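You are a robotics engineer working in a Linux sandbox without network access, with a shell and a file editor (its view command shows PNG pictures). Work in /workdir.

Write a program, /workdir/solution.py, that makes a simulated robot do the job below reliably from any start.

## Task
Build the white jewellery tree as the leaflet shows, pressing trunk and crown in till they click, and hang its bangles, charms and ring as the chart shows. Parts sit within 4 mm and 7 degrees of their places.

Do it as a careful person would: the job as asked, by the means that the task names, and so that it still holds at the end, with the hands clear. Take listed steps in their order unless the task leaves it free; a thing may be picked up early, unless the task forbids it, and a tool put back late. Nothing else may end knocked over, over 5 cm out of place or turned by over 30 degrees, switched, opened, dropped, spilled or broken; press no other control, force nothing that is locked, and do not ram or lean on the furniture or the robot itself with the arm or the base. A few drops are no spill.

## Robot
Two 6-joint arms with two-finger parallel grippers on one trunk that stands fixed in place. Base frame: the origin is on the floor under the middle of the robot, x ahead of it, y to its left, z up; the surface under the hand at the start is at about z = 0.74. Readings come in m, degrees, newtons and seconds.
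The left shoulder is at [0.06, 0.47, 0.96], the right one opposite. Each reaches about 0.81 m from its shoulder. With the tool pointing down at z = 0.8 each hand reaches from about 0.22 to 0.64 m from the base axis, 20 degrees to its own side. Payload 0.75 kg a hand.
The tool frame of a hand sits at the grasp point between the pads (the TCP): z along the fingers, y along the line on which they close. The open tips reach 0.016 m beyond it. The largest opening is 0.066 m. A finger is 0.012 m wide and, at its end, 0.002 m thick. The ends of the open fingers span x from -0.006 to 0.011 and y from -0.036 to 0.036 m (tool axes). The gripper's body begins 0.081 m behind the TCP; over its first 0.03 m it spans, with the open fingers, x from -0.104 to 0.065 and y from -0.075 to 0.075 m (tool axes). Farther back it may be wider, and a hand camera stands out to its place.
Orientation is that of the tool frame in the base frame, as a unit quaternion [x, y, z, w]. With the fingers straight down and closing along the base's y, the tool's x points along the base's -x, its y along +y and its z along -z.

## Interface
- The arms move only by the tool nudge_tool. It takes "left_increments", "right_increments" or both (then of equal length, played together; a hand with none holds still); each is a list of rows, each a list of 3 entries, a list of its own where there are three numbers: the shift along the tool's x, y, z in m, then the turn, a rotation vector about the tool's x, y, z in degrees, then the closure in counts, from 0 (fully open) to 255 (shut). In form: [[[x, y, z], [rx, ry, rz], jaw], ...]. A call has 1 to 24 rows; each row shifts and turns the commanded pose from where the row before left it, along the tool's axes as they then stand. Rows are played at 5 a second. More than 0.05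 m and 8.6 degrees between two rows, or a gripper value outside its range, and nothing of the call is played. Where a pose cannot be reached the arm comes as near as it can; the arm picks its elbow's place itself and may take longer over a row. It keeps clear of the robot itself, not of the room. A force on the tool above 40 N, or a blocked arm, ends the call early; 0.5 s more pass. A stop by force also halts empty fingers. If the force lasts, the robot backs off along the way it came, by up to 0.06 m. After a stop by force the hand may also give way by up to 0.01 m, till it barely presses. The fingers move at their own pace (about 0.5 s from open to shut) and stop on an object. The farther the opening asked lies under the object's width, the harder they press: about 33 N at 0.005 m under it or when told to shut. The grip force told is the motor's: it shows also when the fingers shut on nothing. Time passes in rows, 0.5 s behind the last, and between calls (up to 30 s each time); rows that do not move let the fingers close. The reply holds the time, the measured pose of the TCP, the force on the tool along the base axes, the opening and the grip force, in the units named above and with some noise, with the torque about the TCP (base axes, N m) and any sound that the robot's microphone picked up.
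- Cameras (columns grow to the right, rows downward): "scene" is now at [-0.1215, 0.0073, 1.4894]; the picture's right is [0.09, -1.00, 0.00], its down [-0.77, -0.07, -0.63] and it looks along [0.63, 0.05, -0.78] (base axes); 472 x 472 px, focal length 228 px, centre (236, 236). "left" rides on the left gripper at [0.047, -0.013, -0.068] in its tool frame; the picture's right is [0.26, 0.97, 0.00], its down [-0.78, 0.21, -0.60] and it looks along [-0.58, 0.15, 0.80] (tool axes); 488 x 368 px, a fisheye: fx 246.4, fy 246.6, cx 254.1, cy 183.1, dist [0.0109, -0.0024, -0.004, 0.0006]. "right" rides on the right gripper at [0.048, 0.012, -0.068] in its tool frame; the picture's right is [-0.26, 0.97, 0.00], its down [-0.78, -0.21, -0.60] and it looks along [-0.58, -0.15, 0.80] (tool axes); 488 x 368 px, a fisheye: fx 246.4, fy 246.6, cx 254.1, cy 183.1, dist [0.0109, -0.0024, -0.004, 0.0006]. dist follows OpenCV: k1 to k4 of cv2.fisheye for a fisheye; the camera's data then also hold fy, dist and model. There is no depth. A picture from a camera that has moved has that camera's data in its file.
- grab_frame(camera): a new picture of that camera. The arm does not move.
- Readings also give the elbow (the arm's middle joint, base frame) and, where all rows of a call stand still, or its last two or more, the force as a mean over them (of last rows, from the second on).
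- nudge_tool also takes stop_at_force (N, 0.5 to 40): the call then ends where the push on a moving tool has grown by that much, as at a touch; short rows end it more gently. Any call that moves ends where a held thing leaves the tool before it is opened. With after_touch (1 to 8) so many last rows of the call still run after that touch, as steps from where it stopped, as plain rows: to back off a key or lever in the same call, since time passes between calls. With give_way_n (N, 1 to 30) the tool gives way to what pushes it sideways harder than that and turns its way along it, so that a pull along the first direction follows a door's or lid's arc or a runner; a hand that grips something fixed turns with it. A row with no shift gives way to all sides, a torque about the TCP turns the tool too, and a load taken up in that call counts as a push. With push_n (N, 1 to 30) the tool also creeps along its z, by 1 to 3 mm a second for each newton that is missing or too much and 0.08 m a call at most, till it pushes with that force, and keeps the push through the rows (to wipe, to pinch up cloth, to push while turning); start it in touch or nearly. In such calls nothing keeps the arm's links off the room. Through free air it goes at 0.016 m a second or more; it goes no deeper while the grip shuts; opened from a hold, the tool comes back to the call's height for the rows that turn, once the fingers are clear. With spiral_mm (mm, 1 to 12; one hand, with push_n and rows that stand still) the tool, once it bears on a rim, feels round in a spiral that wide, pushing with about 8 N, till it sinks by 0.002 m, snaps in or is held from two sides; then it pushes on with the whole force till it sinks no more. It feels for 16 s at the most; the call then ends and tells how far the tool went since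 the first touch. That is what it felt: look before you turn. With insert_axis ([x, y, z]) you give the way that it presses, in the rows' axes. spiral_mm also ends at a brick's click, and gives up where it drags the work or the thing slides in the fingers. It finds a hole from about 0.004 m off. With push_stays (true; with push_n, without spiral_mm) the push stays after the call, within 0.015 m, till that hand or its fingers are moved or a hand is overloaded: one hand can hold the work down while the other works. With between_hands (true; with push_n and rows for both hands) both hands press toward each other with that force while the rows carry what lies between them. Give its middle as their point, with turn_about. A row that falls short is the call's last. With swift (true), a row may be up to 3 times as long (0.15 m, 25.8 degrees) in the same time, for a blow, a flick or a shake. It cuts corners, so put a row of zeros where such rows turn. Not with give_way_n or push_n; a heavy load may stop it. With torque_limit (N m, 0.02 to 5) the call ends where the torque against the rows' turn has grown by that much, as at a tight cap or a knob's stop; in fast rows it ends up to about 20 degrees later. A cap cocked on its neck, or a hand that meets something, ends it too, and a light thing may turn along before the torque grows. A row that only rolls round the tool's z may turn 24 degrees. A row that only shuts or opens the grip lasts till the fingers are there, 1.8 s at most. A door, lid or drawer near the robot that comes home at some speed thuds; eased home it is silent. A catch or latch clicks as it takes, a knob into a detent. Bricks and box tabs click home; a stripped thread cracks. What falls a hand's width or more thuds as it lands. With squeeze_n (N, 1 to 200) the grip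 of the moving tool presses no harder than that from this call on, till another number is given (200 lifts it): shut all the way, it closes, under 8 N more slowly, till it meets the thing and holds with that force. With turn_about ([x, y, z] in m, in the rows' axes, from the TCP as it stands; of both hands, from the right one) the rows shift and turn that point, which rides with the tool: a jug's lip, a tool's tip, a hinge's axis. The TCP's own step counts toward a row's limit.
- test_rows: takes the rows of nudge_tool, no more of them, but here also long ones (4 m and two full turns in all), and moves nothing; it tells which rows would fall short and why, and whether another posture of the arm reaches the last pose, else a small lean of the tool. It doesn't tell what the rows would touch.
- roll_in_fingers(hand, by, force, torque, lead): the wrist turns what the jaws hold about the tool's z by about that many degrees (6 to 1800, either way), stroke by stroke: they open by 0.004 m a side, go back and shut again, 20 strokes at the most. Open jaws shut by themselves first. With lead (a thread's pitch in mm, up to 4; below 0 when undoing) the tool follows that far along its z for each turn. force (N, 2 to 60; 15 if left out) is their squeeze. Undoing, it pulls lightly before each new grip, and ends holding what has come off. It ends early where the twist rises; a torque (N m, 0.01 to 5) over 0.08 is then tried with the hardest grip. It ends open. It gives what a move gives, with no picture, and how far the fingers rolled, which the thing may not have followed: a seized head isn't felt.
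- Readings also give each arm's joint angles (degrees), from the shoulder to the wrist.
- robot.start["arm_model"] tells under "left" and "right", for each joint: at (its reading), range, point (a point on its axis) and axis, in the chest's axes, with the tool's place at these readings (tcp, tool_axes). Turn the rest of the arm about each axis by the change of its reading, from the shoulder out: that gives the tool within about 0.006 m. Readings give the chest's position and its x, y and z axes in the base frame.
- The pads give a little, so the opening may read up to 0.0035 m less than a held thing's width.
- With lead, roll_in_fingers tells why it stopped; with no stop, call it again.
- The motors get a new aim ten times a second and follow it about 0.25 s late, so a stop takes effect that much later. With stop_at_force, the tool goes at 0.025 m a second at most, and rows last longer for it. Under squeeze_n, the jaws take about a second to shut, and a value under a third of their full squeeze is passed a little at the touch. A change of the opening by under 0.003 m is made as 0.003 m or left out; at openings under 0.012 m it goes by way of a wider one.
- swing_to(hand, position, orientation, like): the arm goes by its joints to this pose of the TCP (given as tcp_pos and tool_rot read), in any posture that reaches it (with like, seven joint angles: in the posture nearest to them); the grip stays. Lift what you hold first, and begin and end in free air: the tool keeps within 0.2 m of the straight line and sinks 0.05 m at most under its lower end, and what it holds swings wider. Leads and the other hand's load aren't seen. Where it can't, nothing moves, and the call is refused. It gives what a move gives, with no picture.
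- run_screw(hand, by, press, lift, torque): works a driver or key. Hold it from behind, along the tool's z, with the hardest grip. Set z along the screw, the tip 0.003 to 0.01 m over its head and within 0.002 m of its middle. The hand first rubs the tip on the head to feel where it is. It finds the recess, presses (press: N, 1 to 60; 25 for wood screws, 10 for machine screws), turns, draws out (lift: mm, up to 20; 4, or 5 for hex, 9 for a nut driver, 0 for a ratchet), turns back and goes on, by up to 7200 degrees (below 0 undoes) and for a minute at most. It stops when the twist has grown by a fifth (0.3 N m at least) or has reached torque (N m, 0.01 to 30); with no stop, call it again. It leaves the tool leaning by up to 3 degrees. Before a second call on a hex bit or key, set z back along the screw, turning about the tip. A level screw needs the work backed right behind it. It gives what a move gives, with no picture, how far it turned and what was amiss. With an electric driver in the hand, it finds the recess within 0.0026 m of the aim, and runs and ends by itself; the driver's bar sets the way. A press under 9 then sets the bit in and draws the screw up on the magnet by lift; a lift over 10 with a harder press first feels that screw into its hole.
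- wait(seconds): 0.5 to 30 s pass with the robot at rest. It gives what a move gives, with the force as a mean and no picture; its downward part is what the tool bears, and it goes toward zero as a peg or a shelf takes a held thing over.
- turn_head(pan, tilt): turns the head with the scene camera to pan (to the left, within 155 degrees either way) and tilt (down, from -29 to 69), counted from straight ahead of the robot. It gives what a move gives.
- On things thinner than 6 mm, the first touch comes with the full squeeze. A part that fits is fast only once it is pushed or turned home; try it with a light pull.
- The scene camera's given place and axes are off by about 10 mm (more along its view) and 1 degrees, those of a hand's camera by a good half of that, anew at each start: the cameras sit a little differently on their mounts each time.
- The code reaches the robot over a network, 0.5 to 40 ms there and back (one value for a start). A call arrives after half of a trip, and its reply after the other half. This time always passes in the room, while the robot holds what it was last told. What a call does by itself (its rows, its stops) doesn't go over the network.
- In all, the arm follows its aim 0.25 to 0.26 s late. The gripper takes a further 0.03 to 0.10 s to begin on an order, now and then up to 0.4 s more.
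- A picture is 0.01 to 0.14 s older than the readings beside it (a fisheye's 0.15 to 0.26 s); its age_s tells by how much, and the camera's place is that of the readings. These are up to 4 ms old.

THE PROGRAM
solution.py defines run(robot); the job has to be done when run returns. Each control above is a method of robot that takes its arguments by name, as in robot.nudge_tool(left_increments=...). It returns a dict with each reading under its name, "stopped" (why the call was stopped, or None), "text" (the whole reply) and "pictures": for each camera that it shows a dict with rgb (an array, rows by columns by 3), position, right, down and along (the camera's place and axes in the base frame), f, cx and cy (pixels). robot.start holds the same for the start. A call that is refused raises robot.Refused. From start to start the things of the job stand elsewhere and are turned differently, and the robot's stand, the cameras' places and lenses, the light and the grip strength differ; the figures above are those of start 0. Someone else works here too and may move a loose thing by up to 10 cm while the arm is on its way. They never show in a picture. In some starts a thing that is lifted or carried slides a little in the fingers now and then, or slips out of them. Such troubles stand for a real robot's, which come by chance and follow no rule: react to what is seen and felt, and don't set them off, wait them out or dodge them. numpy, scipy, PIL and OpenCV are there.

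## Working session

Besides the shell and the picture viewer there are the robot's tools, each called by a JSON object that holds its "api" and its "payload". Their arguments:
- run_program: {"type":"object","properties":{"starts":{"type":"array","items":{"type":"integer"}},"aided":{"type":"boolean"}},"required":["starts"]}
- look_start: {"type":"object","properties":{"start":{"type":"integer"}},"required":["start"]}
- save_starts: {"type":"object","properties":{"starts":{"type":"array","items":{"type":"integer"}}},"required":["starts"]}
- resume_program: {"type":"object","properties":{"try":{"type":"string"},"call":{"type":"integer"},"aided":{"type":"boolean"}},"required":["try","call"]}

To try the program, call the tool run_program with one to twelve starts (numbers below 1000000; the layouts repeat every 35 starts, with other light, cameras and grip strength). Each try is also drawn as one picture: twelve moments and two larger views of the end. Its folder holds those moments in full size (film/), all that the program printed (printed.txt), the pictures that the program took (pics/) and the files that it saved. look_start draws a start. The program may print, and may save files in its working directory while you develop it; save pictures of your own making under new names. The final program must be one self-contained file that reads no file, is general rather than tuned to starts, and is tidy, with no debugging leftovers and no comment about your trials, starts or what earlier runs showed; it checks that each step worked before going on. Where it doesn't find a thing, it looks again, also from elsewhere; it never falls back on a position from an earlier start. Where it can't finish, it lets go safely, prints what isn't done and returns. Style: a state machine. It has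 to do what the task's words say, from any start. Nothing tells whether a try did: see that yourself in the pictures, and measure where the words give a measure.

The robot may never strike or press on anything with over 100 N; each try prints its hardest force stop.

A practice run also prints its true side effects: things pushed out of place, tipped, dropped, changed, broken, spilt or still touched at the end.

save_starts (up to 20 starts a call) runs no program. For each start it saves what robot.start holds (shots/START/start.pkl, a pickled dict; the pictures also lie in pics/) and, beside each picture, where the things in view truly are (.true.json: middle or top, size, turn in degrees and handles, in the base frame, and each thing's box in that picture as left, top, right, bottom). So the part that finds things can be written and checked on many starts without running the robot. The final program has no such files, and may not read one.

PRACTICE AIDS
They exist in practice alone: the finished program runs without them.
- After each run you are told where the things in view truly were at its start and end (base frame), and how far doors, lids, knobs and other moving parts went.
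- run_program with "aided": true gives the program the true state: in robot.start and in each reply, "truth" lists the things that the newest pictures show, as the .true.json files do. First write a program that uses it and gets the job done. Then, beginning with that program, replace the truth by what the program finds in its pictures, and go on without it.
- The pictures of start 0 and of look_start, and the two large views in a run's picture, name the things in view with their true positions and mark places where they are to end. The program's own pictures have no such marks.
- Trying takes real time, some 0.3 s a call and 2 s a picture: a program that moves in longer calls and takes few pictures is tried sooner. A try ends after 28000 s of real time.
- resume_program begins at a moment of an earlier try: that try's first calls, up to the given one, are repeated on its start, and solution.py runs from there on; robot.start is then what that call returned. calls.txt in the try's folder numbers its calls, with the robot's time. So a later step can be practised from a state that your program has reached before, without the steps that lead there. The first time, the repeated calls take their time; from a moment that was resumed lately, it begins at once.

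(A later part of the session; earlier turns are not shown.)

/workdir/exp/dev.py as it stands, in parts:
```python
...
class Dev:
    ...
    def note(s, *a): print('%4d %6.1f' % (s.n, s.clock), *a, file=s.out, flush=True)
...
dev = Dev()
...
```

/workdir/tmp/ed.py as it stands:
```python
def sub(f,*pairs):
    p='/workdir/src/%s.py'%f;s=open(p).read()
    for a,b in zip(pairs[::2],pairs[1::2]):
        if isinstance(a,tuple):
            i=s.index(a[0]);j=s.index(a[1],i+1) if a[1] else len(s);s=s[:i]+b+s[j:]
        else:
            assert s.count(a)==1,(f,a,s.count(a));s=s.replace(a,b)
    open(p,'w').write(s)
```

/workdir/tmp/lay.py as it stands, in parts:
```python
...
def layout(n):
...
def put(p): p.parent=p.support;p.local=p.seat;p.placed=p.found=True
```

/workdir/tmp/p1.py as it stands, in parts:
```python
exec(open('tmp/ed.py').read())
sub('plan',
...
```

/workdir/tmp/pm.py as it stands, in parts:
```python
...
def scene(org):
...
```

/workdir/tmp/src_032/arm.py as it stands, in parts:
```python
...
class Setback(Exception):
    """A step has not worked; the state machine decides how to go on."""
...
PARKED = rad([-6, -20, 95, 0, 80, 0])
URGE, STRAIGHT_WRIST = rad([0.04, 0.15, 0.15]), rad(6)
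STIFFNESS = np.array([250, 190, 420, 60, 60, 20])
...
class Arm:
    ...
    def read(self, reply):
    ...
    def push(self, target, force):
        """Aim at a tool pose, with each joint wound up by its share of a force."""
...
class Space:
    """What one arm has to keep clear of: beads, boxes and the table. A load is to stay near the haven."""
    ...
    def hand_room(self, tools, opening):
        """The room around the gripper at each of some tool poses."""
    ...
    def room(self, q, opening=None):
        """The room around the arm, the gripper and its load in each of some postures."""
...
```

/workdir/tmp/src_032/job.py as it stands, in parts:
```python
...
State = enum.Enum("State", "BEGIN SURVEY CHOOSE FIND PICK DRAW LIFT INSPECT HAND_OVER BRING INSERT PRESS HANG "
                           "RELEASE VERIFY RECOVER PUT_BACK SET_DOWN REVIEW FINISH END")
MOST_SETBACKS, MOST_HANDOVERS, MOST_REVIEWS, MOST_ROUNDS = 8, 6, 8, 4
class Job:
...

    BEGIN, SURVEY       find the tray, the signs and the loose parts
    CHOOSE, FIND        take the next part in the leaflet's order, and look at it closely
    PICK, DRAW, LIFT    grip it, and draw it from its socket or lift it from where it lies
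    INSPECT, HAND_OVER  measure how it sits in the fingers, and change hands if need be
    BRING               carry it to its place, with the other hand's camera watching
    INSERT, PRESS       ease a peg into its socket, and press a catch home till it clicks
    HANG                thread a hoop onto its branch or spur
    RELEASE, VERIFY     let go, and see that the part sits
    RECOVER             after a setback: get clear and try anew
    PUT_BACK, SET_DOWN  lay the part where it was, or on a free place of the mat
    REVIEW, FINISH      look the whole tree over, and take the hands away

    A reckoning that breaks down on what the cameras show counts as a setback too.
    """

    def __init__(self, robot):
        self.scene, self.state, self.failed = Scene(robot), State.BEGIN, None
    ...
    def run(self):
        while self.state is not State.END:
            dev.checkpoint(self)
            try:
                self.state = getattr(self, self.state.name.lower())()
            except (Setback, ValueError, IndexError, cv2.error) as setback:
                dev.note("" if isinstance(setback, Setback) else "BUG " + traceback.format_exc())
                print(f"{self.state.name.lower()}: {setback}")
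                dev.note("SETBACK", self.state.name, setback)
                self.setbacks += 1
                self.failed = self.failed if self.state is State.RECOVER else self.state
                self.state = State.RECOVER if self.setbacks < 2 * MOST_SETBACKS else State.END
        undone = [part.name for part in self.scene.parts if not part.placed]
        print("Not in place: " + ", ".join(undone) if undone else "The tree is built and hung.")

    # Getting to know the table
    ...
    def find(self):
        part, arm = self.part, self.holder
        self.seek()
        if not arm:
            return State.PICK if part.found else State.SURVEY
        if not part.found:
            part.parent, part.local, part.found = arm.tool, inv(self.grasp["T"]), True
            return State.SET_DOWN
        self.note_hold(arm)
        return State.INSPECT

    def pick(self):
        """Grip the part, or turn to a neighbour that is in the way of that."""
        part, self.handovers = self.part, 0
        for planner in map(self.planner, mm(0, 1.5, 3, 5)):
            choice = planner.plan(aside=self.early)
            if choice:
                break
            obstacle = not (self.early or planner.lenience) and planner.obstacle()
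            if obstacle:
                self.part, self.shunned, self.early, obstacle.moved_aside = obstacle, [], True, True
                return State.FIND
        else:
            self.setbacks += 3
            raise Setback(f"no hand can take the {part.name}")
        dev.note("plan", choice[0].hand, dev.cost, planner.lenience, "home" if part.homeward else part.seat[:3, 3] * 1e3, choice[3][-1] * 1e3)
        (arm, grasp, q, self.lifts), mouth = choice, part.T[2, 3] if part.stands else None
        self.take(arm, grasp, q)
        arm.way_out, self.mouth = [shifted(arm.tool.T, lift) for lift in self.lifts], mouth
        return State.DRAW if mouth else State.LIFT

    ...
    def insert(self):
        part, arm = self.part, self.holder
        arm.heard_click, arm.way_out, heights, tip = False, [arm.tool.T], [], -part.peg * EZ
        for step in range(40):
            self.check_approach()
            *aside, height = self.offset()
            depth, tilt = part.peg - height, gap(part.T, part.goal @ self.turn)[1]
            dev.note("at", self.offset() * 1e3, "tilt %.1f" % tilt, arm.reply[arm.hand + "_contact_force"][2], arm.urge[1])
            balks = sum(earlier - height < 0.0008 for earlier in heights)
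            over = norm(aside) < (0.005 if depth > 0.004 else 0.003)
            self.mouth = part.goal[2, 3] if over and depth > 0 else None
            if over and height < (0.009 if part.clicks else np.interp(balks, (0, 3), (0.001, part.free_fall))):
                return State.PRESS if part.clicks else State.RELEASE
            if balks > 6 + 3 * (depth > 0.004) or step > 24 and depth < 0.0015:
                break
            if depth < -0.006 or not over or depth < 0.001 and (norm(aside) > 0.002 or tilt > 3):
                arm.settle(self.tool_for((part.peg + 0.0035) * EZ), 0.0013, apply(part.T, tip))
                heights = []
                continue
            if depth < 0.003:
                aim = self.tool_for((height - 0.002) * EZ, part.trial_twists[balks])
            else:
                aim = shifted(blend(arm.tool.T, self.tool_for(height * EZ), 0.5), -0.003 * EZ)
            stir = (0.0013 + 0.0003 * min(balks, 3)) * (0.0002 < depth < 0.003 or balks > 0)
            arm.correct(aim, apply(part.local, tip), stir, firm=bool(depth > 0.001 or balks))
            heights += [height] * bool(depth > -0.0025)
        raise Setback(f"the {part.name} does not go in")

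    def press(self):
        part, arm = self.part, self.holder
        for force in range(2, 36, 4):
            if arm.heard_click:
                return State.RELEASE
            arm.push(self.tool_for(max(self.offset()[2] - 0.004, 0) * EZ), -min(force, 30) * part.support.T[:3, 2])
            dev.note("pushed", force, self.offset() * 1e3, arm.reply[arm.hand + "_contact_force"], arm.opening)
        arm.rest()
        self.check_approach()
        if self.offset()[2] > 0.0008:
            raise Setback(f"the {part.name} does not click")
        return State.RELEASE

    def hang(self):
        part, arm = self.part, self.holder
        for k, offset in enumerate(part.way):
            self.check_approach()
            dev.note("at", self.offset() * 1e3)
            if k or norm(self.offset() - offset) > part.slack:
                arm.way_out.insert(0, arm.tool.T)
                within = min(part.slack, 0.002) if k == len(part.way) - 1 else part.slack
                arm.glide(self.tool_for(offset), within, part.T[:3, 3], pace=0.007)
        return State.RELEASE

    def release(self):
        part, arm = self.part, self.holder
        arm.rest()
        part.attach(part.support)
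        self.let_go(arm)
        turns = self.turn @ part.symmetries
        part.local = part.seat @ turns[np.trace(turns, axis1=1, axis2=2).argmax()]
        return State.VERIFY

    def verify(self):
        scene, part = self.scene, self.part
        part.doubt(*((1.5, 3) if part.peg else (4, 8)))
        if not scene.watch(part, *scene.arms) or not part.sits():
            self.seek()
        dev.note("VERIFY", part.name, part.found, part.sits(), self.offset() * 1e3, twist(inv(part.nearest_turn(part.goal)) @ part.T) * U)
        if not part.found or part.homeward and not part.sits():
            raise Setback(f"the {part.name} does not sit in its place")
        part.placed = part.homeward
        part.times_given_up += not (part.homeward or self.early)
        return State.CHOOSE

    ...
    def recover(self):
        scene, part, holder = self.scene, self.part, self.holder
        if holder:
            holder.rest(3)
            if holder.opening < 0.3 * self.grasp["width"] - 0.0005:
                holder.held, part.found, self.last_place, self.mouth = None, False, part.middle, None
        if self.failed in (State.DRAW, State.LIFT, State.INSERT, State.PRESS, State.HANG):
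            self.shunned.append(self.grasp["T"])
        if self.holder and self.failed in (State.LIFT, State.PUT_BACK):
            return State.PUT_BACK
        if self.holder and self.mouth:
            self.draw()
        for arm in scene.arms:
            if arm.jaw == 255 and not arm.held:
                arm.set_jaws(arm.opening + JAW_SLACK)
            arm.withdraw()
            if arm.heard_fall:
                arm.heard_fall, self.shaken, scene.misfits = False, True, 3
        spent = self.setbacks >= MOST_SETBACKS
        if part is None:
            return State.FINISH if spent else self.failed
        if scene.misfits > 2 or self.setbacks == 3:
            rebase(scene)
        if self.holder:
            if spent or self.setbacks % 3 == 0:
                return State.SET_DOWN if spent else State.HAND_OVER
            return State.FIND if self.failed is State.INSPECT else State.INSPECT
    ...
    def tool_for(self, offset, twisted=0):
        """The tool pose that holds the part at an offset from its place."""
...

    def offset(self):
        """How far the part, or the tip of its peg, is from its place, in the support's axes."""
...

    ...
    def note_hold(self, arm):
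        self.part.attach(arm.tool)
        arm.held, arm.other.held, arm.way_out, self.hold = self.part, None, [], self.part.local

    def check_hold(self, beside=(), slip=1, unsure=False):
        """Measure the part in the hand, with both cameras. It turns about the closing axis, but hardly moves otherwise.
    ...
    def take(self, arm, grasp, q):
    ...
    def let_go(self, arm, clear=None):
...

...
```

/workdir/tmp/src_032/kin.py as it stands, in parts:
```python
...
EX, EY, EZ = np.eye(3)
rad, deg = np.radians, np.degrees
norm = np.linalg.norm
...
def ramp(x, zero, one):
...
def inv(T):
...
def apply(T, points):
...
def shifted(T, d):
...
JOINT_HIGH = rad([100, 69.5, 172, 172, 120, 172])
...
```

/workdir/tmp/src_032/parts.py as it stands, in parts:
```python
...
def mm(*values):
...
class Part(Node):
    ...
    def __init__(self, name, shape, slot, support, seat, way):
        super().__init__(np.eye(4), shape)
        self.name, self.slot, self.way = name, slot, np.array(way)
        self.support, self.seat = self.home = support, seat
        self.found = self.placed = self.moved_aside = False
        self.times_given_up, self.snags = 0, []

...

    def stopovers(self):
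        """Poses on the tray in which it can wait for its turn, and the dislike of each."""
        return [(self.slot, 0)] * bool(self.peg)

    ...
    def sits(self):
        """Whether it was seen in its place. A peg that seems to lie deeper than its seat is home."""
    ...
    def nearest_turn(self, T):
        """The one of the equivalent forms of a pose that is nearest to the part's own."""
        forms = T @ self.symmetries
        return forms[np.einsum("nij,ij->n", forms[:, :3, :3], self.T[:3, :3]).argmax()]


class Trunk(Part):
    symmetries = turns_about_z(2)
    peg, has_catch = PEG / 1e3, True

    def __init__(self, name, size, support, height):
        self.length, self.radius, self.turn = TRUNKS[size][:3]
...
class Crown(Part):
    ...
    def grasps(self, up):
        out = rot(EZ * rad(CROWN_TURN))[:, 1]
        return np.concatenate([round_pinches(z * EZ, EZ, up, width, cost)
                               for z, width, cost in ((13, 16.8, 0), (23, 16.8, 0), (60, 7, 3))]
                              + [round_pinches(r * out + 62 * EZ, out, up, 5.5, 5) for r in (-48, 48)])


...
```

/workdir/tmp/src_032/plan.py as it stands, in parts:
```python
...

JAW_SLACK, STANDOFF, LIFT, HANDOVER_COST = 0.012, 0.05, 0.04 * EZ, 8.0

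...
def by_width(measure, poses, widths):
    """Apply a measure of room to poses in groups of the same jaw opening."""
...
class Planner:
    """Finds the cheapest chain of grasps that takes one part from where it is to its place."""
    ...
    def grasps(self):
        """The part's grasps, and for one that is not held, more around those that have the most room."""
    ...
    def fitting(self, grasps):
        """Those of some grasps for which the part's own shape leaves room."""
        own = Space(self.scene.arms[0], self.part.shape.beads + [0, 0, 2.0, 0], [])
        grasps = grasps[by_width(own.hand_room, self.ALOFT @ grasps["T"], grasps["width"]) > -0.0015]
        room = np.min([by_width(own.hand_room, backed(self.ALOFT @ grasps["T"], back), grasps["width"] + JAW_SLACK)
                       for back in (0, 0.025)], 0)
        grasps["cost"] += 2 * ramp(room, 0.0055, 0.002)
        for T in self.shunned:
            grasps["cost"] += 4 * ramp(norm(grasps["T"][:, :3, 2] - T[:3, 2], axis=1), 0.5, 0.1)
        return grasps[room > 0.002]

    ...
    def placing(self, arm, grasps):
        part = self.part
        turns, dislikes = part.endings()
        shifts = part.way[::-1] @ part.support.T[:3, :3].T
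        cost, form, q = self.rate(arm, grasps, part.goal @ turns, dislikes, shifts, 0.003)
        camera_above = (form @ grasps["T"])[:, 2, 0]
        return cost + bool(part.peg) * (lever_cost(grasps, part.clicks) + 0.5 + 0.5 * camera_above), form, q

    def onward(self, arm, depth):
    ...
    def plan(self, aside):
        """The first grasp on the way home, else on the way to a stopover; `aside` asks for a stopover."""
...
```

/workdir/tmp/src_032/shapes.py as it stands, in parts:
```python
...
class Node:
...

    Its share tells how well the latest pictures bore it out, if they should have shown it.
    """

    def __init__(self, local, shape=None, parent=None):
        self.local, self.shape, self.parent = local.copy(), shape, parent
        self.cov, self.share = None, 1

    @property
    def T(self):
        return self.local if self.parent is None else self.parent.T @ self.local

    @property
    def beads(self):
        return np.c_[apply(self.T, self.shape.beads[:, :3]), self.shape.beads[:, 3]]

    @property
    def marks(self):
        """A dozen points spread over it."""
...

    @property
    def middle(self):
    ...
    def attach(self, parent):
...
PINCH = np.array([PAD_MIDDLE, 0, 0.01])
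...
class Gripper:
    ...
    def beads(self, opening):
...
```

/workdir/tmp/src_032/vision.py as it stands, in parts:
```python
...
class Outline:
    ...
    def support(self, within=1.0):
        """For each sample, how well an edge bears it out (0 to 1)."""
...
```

```bash
cd /workdir; export OMP_NUM_THREADS=1 OPENBLAS_NUM_THREADS=1; cat > tmp/e.py <<'E'
exec(open('tmp/ed.py').read())
sub('parts',
"self.found = self.placed = self.moved_aside = False","self.found = self.placed = self.moved_aside = self.clicked = False",
'''    def stopovers(self):
        """Poses on the tray''','''    @property
    def at_catch(self):
        """Whether it stands in the socket in which it has to click."""
        return self.clicks and self.sits()

    def stopovers(self):
        """Poses on the tray''',
"((13, 16.8, 0), (23, 16.8, 0), (60, 7, 3))","((13, 16.8, 0), (23, 16.8, 0), (47, 8, 6), (60, 7, 3))",
)
sub('plan',
'''        """Those of some grasps for which the part's own shape leaves room."""
''','''        """Those of some grasps for which the part's own shape leaves room.

        A stiff catch needs a grasp that cannot slide down, because the hand comes to bear on the part.
        """
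''',
'''        for T in self.shunned:
''','''        if self.part.at_catch:
            slid = by_width(own.hand_room, shifted(self.ALOFT @ grasps["T"], -MOST_SLIDE * EZ), grasps["width"])
            grasps["cost"] += 20 * (slid > -0.004)
        for T in self.shunned:
''',
"JAW_SLACK, STANDOFF, LIFT, HANDOVER_COST = 0.012, 0.05, 0.04 * EZ, 8.0","JAW_SLACK, MOST_SLIDE, STANDOFF, LIFT, HANDOVER_COST = 0.012, 0.012, 0.05, 0.04 * EZ, 8.0",
'''        camera_above = (form @ grasps["T"])[:, 2, 0]
''','''        camera_above = (form @ grasps["T"])[:, 2, 0]
        cost += 6 * part.clicks * ramp(JOINT_HIGH[1] - q[:, 1], PRESSING_LEAD, 0)
''',
)
sub('arm',
"URGE, STRAIGHT_WRIST = rad([0.04, 0.15, 0.15]), rad(6)","URGE, STRAIGHT_WRIST, PRESSING_LEAD = rad([0.04, 0.15, 0.15]), rad(6), rad(5)")
sub('job',
'''        if not arm:
            return State.PICK if part.found else State.SURVEY
''','''        if not arm:
            there = part.found and part.homeward and not self.early and part.sits()
            return State.VERIFY if there else State.PICK if part.found else State.SURVEY
''',
'''        self.take(arm, grasp, q)
        arm.way_out, self.mouth''','''        at_catch = part.at_catch
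        self.take(arm, grasp, q)
        if at_catch:
            self.turn = inv(part.goal) @ part.T
            return State.PRESS
        arm.way_out, self.mouth''',
"arm.heard_click, arm.way_out, heights, tip = False, [arm.tool.T], [], -part.peg * EZ","arm.way_out, heights, tip = [arm.tool.T], [], -part.peg * EZ",
("    def press(self):","    def hang(self):"),'''    def press(self):
        """Push harder and harder, till the catch clicks or the fingers slide down the part."""
        part, arm = self.part, self.holder
        for force in range(2, 36, 4):
            if arm.heard_click or self.offset()[2] < -MOST_SLIDE:
                break
            arm.push(self.tool_for(max(self.offset()[2] - 0.004, 0) * EZ), -min(force, 30) * part.support.T[:3, 2])
            dev.note("pushed", force, self.offset() * 1e3, arm.reply[arm.hand + "_contact_force"], arm.opening)
        if not arm.heard_click:
            raise Setback(f"the {part.name} does not click")
        return State.RELEASE

''',
'''        part.attach(part.support)
        self.let_go(arm)
''','''        part.attach(part.support)
        part.local = shifted(part.local, max((part.seat - part.local)[2, 3], 0) * EZ)
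        part.clicked = part.clicks and arm.heard_click
        self.let_go(arm)
''',
'''            raise Setback(f"the {part.name} does not sit in its place")
''','''            scene.misfits += 3 * part.clicked
            raise Setback(f"the {part.name} does not sit in its place")
        if part.clicks and not part.clicked and self.setbacks < MOST_SETBACKS - 2:
            return State.PICK
''',
'''            return State.PUT_BACK
        if self.holder and self.mouth:''','''            return State.PUT_BACK
        if self.holder and self.failed is State.PRESS:
            return State.RELEASE
        if self.holder and self.mouth:''',
'''        arm.held, arm.other.held, arm.way_out, self.hold = self.part, None, [], self.part.local
''','''        arm.held, arm.other.held, arm.way_out, self.hold = self.part, None, [], self.part.local
        arm.heard_click = self.part.clicked = False
''',
'''        undone = [part.name for part in self.scene.parts if not part.placed]
        print("Not in place: " + ", ".join(undone) if undone else "The tree is built and hung.")
''','''        undone = [f"the {part.name} {'has not clicked' if part.placed else 'is not in place'}"
                  for part in self.scene.parts if not part.placed or part.clicks and not part.clicked]
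        print("Not done: " + "; ".join(undone) if undone else "The tree is built and hung.")
''',
'''    RELEASE, VERIFY     let go, and see that the part sits
''','''    RELEASE, VERIFY     let go, and see that the part sits; one that has not clicked is gripped and pressed anew
''')
E
python3 tmp/e.py; cat tmp/lib.py; cat tmp/lay.py; grep -n "def shifted" -A8 src/kin.py; grep -n "def ramp" -A4 src/*.py; grep -n "def attach" -A10 src/shapes.py; ls exp
```

```text
import pickle,sys,time,json,os,glob
SRC=open('/workdir/src/ORDER').read().split()
for f in SRC: exec(compile(open(f'/workdir/src/{f}.py').read(),f'/workdir/src/{f}.py','exec'))
exec(open('/workdir/exp/draw.py').read())
def loadpics(run):
    L=pickle.load(open(run+'/log.pkl','rb'));out=[];last=None
    for e in L:
        if 'left_tcp_pos' in e['rep']: last=e
        if e['name']=='grab_frame':
            c,p=list(e['rep']['pictures'].items())[0]; out.append(dict(cam=c,pic=p,rep=last['rep']))
    return out
exec(compile(open('/workdir/exp/dev.py').read(),'/workdir/exp/dev.py','exec'))
def entries(run):
    f=open(glob.glob('/workdir/runs/%s*'%run)[0]+'/log.pkl','rb')
    while True:
        try: yield Unpick(f).load()
        except EOFError: return
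def relook(run,a,b):
    """job at checkpoint a, with the hand views logged up to call b"""
    job=dev.replay(run,a);sc=job.scene;views=[]
    class R:
        def grab_frame(s,camera): return e['rep']
    sc.robot=R()
    for e in entries(run):
        if e['n']>b: break
        if e['n']>a and isinstance(e['rep'],dict):
            if e['name']=='grab_frame':
                c=list(e['rep']['pictures'])[0];p=e['rep']['pictures'][c]
                if c!='scene': views.append(sc.look(sc.arms[HANDS.index(c)]));views[-1].n=e['n']
            elif 'left_tcp_pos' in e['rep']:
                for arm in sc.arms: arm.read(e['rep'])
    for v in views: v.set_balance(v.arm.balance)
    return job,views
def states(run):
    return [(int(l.split()[0]),l.split()[3],l.split('=====')[1].split(' wall')[0].split(None,1)[1:]) for l in open(glob.glob('/workdir/runs/%s*'%run)[0]+'/out.txt') if '=====' in l]
# layout(n) -> Scene in the true frame with spur/ring at true places; others in slots
exec(open('/workdir/tmp/lib.py').read())
dev.out=open('/dev/null','w'); dev.show=lambda *a,**k:None
class Fake:
    class Refused(Exception): pass
def truths(n):
    T={}
    for m in (n,n+35,n+70):
        for f in glob.glob('/workdir/shots/%d/pics/*.true.json'%m):
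            d=json.load(open(f)); d=d if isinstance(d,list) else d.get('things')
            for t in d: T.setdefault(t['name'],t)
    return T
def layout(n):
    r=Fake(); r.start=pickle.load(open('/workdir/shots/%d/start.pkl'%n,'rb')); sc=Scene(r)
    T=truths(n); y=T['yellow resin bangle']['centre']; d=np.array([y[0]-.028,y[1]+.215,.74])-sc.tray.T[:3,3]
    sc.tray.local=shifted(sc.tray.local,d)
    sc.signs=[Node(sc.tray.T@pose(mm(*p,0)),sign_shape(*s)) for p,s in zip(((265,-345),(245,330)),SIGNS)]
    for p in sc.parts:
        p.found=p.presume_in_slot(sc.tray)
        t=T.get({'spur':'ring spur','green ring':'green resin ring'}.get(p.name))
        if t: p.parent=None;p.local=yawed(np.array(t['centre'])-(0.0185*EZ if p.peg else 0),t['yaw']);p.found=True;p.doubt(2,3)
        elif p.name in('spur','green ring'): p.found=False
    if os.path.exists('/workdir/tmp/poses%d.pkl'%n):
        D=pickle.load(open('/workdir/tmp/poses%d.pkl'%n,'rb'))
        for g,T in zip(sc.signs,D['signs']): g.local=sc.tray.T@T
        for p in sc.parts:
            if p.name in D: p.parent=None;p.local=sc.tray.T@D[p.name];p.found=True;p.doubt(2,3)
    for a in sc.arms: a.q=PARKED.copy();a.tool.local=a.tool_at(a.q)
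    return sc
def put(p): p.parent=p.support;p.local=p.seat;p.placed=p.found=True
106:def shifted(T, d):
107-    d = np.asarray(d, float)
108-    step = np.zeros(d.shape[:-1] + (4, 4))
109-    step[..., :3, 3] = d
110-    return T + step
111-
112-
113-def backed(T, distance):
114-    """Tool poses drawn back along their fingers."""
src/kin.py:53:def ramp(x, zero, one):
src/kin.py-54-    return np.clip((x - zero) / (one - zero), 0, 1)
src/kin.py-55-
src/kin.py-56-
src/kin.py-57-def spread_out(points, most, spacing=0.0):
166:    def attach(self, parent):
167-        self.local = self.T if parent is None else inv(parent.T) @ self.T
168-        self.parent = parent
169-
170-    def lineage(self):
171-        return [self] + (self.parent.lineage() if self.parent else [])
172-
173-
174-def hidden(eye, points, bodies, shrink=0.0004):
175-    """Which of the points lie behind a solid of the bodies, seen from the eye."""
176-    out = np.zeros(len(points), bool)
basic.py
dev.py
draw.py
e1.py
e10.py
e2.py
e3.py
e4.py
e5.py
e6.py
e7.py
e8.py
e9.py
```

```bash
cd /workdir; export OMP_NUM_THREADS=1 OPENBLAS_NUM_THREADS=1; cat > tmp/e.py <<'E'
exec(open('tmp/ed.py').read())
sub('parts',
'''        return forms[np.einsum("nij,ij->n", forms[:, :3, :3], self.T[:3, :3]).argmax()]
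''','''        return forms[np.einsum("nij,ij->n", forms[:, :3, :3], self.T[:3, :3]).argmax()]

    def tie_to_support(self, T):
        """Note its pose on its support, in the equivalent form that keeps left and right as the seat has them."""
        forms = inv(self.support.T) @ T @ self.symmetries
        self.parent = self.support
        self.local = forms[np.einsum("nij,ij->n", forms[:, :3, :3], self.seat[:3, :3]).argmax()]
''')
sub('job',
'''        turns = self.turn @ part.symmetries
        part.local = part.seat @ turns[np.trace(turns, axis1=1, axis2=2).argmax()]
''','''        part.tie_to_support(part.goal @ self.turn)
''',
'''        if part.clicks and not part.clicked and self.setbacks''','''        if part.homeward:
            part.tie_to_support(part.T)
        if part.clicks and not part.clicked and self.setbacks''',
'''            if arm.heard_fall:
                arm.heard_fall, self.shaken, scene.misfits = False, True, 3
''','',
'''        scene, part, holder = self.scene, self.part, self.holder
        if holder:
''','''        scene, part, holder = self.scene, self.part, self.holder
        for arm in scene.arms:
            if arm.heard_fall:
                arm.heard_fall, self.shaken, scene.misfits = False, True, 3
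        if holder:
''')
E
python3 tmp/e.py; cat > tmp/s1.py <<'E'
exec(open('tmp/lay.py').read())
for n in map(int,sys.argv[1:]):
    sc=layout(n); print('layout',n,(sc.foot.T[:3,3]*1e3).round())
    for p in sc.parts[:4]:
        put(p); p.placed=False
        t=time.time(); pl=Planner(sc,p,(),0.0); ch=pl.plan(False)
        if not ch: print(p.name,'none')
        else:
            arm,g,q,w=ch; pin=apply(g['T'],PINCH)*1e3
            own=Space(sc.arms[0], p.shape.beads+[0,0,2.0,0],[])
            sl=[own.hand_room(shifted(pl.ALOFT@g['T'],-d*EZ)[None],g['width'])[0]*1e3 for d in mm(0,3,6,9,12,15)]
            print(' ',p.name,arm.hand,dev.cost,'gcost %.1f'%g['cost'],'pinch',pin.round(),'z',g['T'][:3,2].round(2),'y',g['T'][:3,1].round(2),'q2 %.0f'%deg(q[1]),np.round(sl,1),'%.0fs'%(time.time()-t))
        put(p)
E
python3 tmp/s1.py 2 12 6 1 22
```

```text
layout 2 [560.   0. 773.]
  long trunk right (2.6, 0) gcost 0.2 pinch [ 0.  2. 81.] z [ 0.12  0.87 -0.47] y [-0.99  0.13  0.  ] q2 57 [ 0.3  0.4  0.1 -2.7 -5.6 -8.5] 3s
  medium trunk left (2.1, 0) gcost 0.0 pinch [ 0. -2. 68.] z [ 0.08 -0.9  -0.42] y [1.   0.09 0.  ] q2 51 [ 0.4  0.5 -0.1 -3.  -5.9 -8.9] 3s
  short trunk left (1.8, 0) gcost 0.0 pinch [ 0. -2. 52.] z [ 0.07 -0.92 -0.39] y [1.   0.08 0.  ] q2 48 [ 0.5  0.3 -0.3 -3.2 -5.9 -5.9] 3s
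  crown left (21.7, 0) gcost 20.0 pinch [ 1. -2. 23.] z [ 0.5  -0.87 -0.  ] y [ 0.87  0.5  -0.  ] q2 37 [0.6 0.6 0.6 0.6 0.6 0.6] 4s
layout 12 [ 460. -100.  773.]
  long trunk right (2.4, 0) gcost 0.2 pinch [ 0.  2. 80.] z [-0.    0.87 -0.5 ] y [-1.  0.  0.] q2 36 [ 0.3  0.4  0.1 -2.  -4.8 -7.7] 5s
  medium trunk right (1.9, 0) gcost 0.0 pinch [ 0.  2. 65.] z [-0.    0.87 -0.5 ] y [-1.  0.  0.] q2 28 [ 0.4  0.1  0.2 -2.2 -5.  -7.9] 4s
  short trunk right (1.5, 0) gcost 0.0 pinch [ 0.  2. 49.] z [ 0.02  0.86 -0.51] y [-1.    0.03  0.  ] q2 22 [ 0.1  0.2  0.4 -2.  -4.8 -7.6] 4s
  crown right (5.2, 0) gcost 2.1 pinch [-0. -0. 24.] z [ 0.07  0.25 -0.97] y [-0.97  0.26 -0.  ] q2 31 [ -0.5  -0.7  -1.4  -4.3  -7.2 -10.1] 4s
layout 6 [510.  50. 773.]
  long trunk left (2.5, 0) gcost 0.2 pinch [ 0. -2. 80.] z [ 0.   -0.87 -0.5 ] y [ 1. -0. -0.] q2 47 [ 0.3  0.4  0.1 -2.  -4.8 -7.7] 4s
  medium trunk left (2.0, 0) gcost 0.0 pinch [ 0. -2. 65.] z [ 0.   -0.87 -0.5 ] y [ 1. -0. -0.] q2 39 [ 0.4  0.1  0.2 -2.2 -5.  -7.9] 4s
  short trunk left (1.6, 0) gcost 0.0 pinch [ 0. -2. 49.] z [ 0.03 -0.85 -0.52] y [1.   0.03 0.  ] q2 34 [ 0.1  0.3  0.  -1.7 -4.5 -7.3] 3s
  crown left (21.6, 0) gcost 20.0 pinch [ 1. -2. 23.] z [ 0.26 -0.97 -0.  ] y [ 0.97  0.26 -0.  ] q2 30 [0.6 0.6 0.6 0.6 0.6 0.6] 4s
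layout 1 [510.   0. 773.]
  long trunk left (2.5, 0) gcost 0.2 pinch [ 0. -2. 80.] z [ 0.   -0.87 -0.5 ] y [ 1. -0. -0.] q2 51 [ 0.3  0.4  0.1 -2.  -4.8 -7.7] 4s
  medium trunk right (2.0, 0) gcost 0.0 pinch [ 0.  2. 65.] z [ 0.09  0.86 -0.51] y [-0.99  0.1   0.  ] q2 41 [ 0.4  0.1  0.2 -1.6 -4.4 -6.7] 3s
  short trunk right (1.7, 0) gcost 0.0 pinch [ 0.  2. 49.] z [ 0.07  0.85 -0.53] y [-1.    0.08  0.  ] q2 38 [ 0.1  0.2 -0.  -2.  -4.8 -7.6] 3s
  crown left (21.7, 0) gcost 20.0 pinch [ 1. -2. 23.] z [ 0.26 -0.97 -0.  ] y [ 0.97  0.26 -0.  ] q2 35 [0.6 0.6 0.6 0.6 0.6 0.6] 4s
layout 22 [560.  50. 773.]
  long trunk left (2.6, 0) gcost 0.2 pinch [ 0. -2. 80.] z [ 0.   -0.87 -0.5 ] y [ 1. -0. -0.] q2 56 [ 0.3  0.4  0.1 -2.  -4.8 -7.7] 3s
  medium trunk left (2.0, 0) gcost 0.0 pinch [ 0. -2. 65.] z [ 0.05 -0.86 -0.5 ] y [1.   0.06 0.  ] q2 47 [ 0.4  0.1  0.2 -2.6 -5.4 -8.3] 3s
  short trunk left (1.7, 0) gcost 0.0 pinch [ 0. -2. 50.] z [ 0.   -0.87 -0.5 ] y [ 1. -0. -0.] q2 46 [ 0.1  0.2  0.4 -1.8 -4.7 -7.5] 3s
  crown left (21.7, 0) gcost 20.0 pinch [ 1. -2. 23.] z [ 0.26 -0.97 -0.  ] y [ 0.97  0.26 -0.  ] q2 38 [0.6 0.6 0.6 0.6 0.6 0.6] 3s
```

```bash
cd /workdir; export OMP_NUM_THREADS=1 OPENBLAS_NUM_THREADS=1; cat > tmp/e.py <<'E'
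exec(open('tmp/ed.py').read())
sub('plan',
('''        if self.part.at_catch:''','''        for T in self.shunned:'''),'''        if self.part.at_catch:
            core = Space(own.arm, own.beads[norm(own.beads[:, :2], axis=1) < 0.016], [])
            slid = shifted(self.ALOFT @ grasps["T"], -MOST_SLIDE * EZ)
            grasps["cost"] += 20 * (by_width(core.hand_room, slid, grasps["width"]) > -0.0025)
''',
"because the hand comes to bear on the part.","because the fingers come to bear on the part's core.")
E
python3 tmp/e.py; sed -i 's/^            own=Space.*/&; core=Space(sc.arms[0],own.beads[norm(own.beads[:,:2],axis=1)<0.016],[])/; s/^            sl=\[own.hand_room\(.*\) for d in mm(0,3,6,9,12,15)\]/            sl=[s_.hand_room\1 for s_ in (own,core) for d in mm(3,6,9,12)]/' tmp/s1.py; python3 tmp/s1.py 2 12 6 1 22 13; grep -n "class Gripper" -A62 src/shapes.py
```

```text
layout 2 [560.   0. 773.]
  long trunk left (6.9, 0) gcost 2.5 pinch [-0.  1. 15.] z [ 0.25 -0.43 -0.87] y [-0.87 -0.5   0.  ] q2 63 [-0.  -2.1 -5.  -8.  -0.  -2.1 -5.  -8. ] 3s
  medium trunk left (3.2, 0) gcost 1.5 pinch [ 2. -1. 48.] z [ 0.84 -0.48 -0.26] y [ 0.5   0.87 -0.  ] q2 43 [ 0.5  0.1 -1.7 -4.2  0.5  0.6 -0.3 -3.3] 3s
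  short trunk left (21.7, 0) gcost 20.0 pinch [ 1. -2. 50.] z [ 0.43 -0.75 -0.5 ] y [ 0.87  0.5  -0.  ] q2 37 [0.2 0.4 0.  0.  0.2 0.4 0.1 0.3] 3s
  crown right (5.4, 0) gcost 3.1 pinch [ 1.  2. 61.] z [0.43 0.75 0.5 ] y [-0.87  0.5  -0.  ] q2 48 [ 0.5  0.2 -1.1 -3.3  0.5  0.2 -1.1 -3.3] 4s
layout 12 [ 460. -100.  773.]
  long trunk right (4.7, 0) gcost 0.3 pinch [-0.  1. 12.] z [-0.07  0.25 -0.97] y [-0.97 -0.26  0.  ] q2 46 [ 0.3  0.6 -0.7 -3.6  0.3  0.6 -0.7 -3.6] 5s
  medium trunk right (2.8, 0) gcost 0.9 pinch [ 1. -0. 46.] z [ 0.22 -0.13 -0.97] y [ 0.5   0.87 -0.  ] q2 39 [-0.7 -0.4 -1.6 -4.5 -0.7 -0.4 -1.6 -4.5] 5s
  short trunk right (5.9, 0) gcost 1.8 pinch [ 1. -0. 24.] z [ 0.22 -0.13 -0.97] y [ 0.5   0.87 -0.  ] q2 38 [-0.7 -2.6 -2.9 -2.6 -0.7 -2.6 -2.9 -2.6] 4s
  crown right (4.2, 0) gcost 2.2 pinch [-0. -0. 24.] z [ 0.07  0.25 -0.97] y [ 0.97 -0.26  0.  ] q2 29 [-0.7 -1.6 -1.6 -2.7 -0.7 -1.  -0.7 -2.7] 4s
layout 6 [510.  50. 773.]
  long trunk left (4.7, 0) gcost 0.3 pinch [ 0. -1. 12.] z [ 0.13 -0.22 -0.97] y [ 0.87  0.5  -0.  ] q2 56 [ 0.3  0.6 -0.7 -3.6  0.3  0.6 -0.7 -3.6] 4s
  medium trunk left (3.2, 0) gcost 1.5 pinch [ 2. -1. 48.] z [ 0.84 -0.48 -0.26] y [ 0.5   0.87 -0.  ] q2 33 [ 0.5  0.1 -1.7 -4.2  0.5  0.6 -0.3 -3.3] 4s
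  short trunk left (21.6, 0) gcost 20.0 pinch [ 1. -2. 50.] z [ 0.22 -0.84 -0.5 ] y [ 0.97  0.26 -0.  ] q2 28 [0.2 0.4 0.1 0.3 0.2 0.4 0.1 0.3] 4s
  crown right (5.4, 0) gcost 3.1 pinch [ 1.  2. 61.] z [0.43 0.75 0.5 ] y [-0.87  0.5  -0.  ] q2 47 [ 0.5  0.2 -1.1 -3.3  0.5  0.2 -1.1 -3.3] 4s
layout 1 [510.   0. 773.]
  long trunk left (5.2, 0) gcost 2.5 pinch [-0.  1. 15.] z [ 0.25 -0.43 -0.87] y [-0.87 -0.5   0.  ] q2 53 [-0.  -2.1 -5.  -8.  -0.  -2.1 -5.  -8. ] 4s
  medium trunk left (3.2, 0) gcost 1.5 pinch [ 2. -1. 48.] z [ 0.84 -0.48 -0.26] y [ 0.5   0.87 -0.  ] q2 38 [ 0.5  0.1 -1.7 -4.2  0.5  0.6 -0.3 -3.3] 3s
  short trunk left (21.6, 0) gcost 20.0 pinch [ 1. -2. 50.] z [ 0.43 -0.75 -0.5 ] y [ 0.87  0.5  -0.  ] q2 29 [0.2 0.4 0.  0.  0.2 0.4 0.1 0.3] 4s
  crown right (5.4, 0) gcost 3.1 pinch [ 1.  2. 61.] z [0.43 0.75 0.5 ] y [-0.87  0.5  -0.  ] q2 42 [ 0.5  0.2 -1.1 -3.3  0.5  0.2 -1.1 -3.3] 4s
layout 22 [560.  50. 773.]
  long trunk left (5.2, 0) gcost 2.5 pinch [-0.  1. 15.] z [ 0.25 -0.43 -0.87] y [-0.87 -0.5   0.  ] q2 54 [-0.  -2.1 -5.  -8.  -0.  -2.1 -5.  -8. ] 3s
  medium trunk left (3.1, 0) gcost 1.5 pinch [ 2. -1. 48.] z [ 0.84 -0.48 -0.26] y [ 0.5   0.87 -0.  ] q2 37 [ 0.5  0.1 -1.7 -4.2  0.5  0.6 -0.3 -3.3] 3s
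  short trunk left (21.6, 0) gcost 20.0 pinch [ 1. -2. 50.] z [ 0.43 -0.75 -0.5 ] y [ 0.87  0.5  -0.  ] q2 31 [0.2 0.4 0.  0.  0.2 0.4 0.1 0.3] 3s
  crown right (5.4, 0) gcost 3.1 pinch [ 1.  2. 61.] z [0.43 0.75 0.5 ] y [-0.87  0.5  -0.  ] q2 54 [ 0.5  0.2 -1.1 -3.3  0.5  0.2 -1.1 -3.3] 3s
layout 13 [560. -50. 773.]
  long trunk left (22.4, 0) gcost 20.0 pinch [ 1. -2. 80.] z [ 0.48 -0.84 -0.26] y [ 0.87  0.5  -0.  ] q2 56 [0.7 0.5 0.6 0.7 0.7 0.5 0.6 0.7] 3s
  medium trunk left (3.2, 0) gcost 1.5 pinch [ 2. -1. 48.] z [ 0.75 -0.43 -0.5 ] y [ 0.5   0.87 -0.  ] q2 50 [ 0.1  0.2 -2.  -4.   0.1  0.2 -1.1 -4. ] 3s
  short trunk right (21.7, 0) gcost 20.2 pinch [ 2.  1. 39.] z [ 0.97  0.26 -0.  ] y [-0.26  0.97 -0.  ] q2 38 [ 0.9  0.9  0.8 -1.2  0.9  0.9  0.8  0.8] 3s
  crown right (5.3, 0) gcost 3.1 pinch [ 1.  2. 61.] z [0.43 0.75 0.5 ] y [-0.87  0.5  -0.  ] q2 43 [ 0.5  0.2 -1.1 -3.3  0.5  0.2 -1.1 -3.3] 3s
251:class Gripper:
252-    """The gripper's bulk in the tool frame: convex pieces, and points on them."""
253-
254-    def __init__(self, hand):
255-        flip = np.array([1, -1, 1])
256-        pieces = [(FINGER, 1, 0), (FINGER * flip, -1, 0), (KNUCKLE, 1, 1), (KNUCKLE * flip, -1, 1),
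257-                  (RAIL, 0, 3), (HOUSING, 0, 4), (BRACKET, 0, 4), (LENS_BOX * [1, SIDE[hand], 1], 0, 3)]
258-        self.corners = [(corners, slide) for corners, slide, _ in pieces]
259-        planes, points = [], []
260-        for corners, slide, margin in pieces:
261-            faces = np.unique(ConvexHull(corners).equations.round(6), axis=0)
262-            planes.append(np.c_[faces[:, :3], faces[:, 3] - margin / 1e3, -faces[:, 1] * slide / 2])
263-            spread = skin(corners, 0.007 if margin == 0 else 0.014)
264-            points.append(np.c_[spread, np.tile([margin / 1e3, slide / 2], (len(spread), 1))])
265-        self.starts = np.cumsum([0] + [len(p) for p in planes[:-1]])
266-        self.planes, self.points = np.vstack(planes).astype(np.float32), np.vstack(points)
267-
268-    def beads(self, opening):
269-        return self.points[:, :4] + np.outer(self.points[:, 4] * opening, [0, 1, 0, 0])
270-
271-    def pieces(self, opening):
272-        return [corners + EY * slide * opening / 2 for corners, slide in self.corners]
273-
274-    def distance(self, points, opening):
275-        """A lower bound on the distance of points in the tool frame from the gripper."""
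276-        terms = np.empty((5, len(points)), np.float32)
277-        terms[:3], terms[3], terms[4] = points.T, 1, opening
278-        return np.min([(planes @ terms).max(0) for planes in np.split(self.planes, self.starts[1:])], 0)
```

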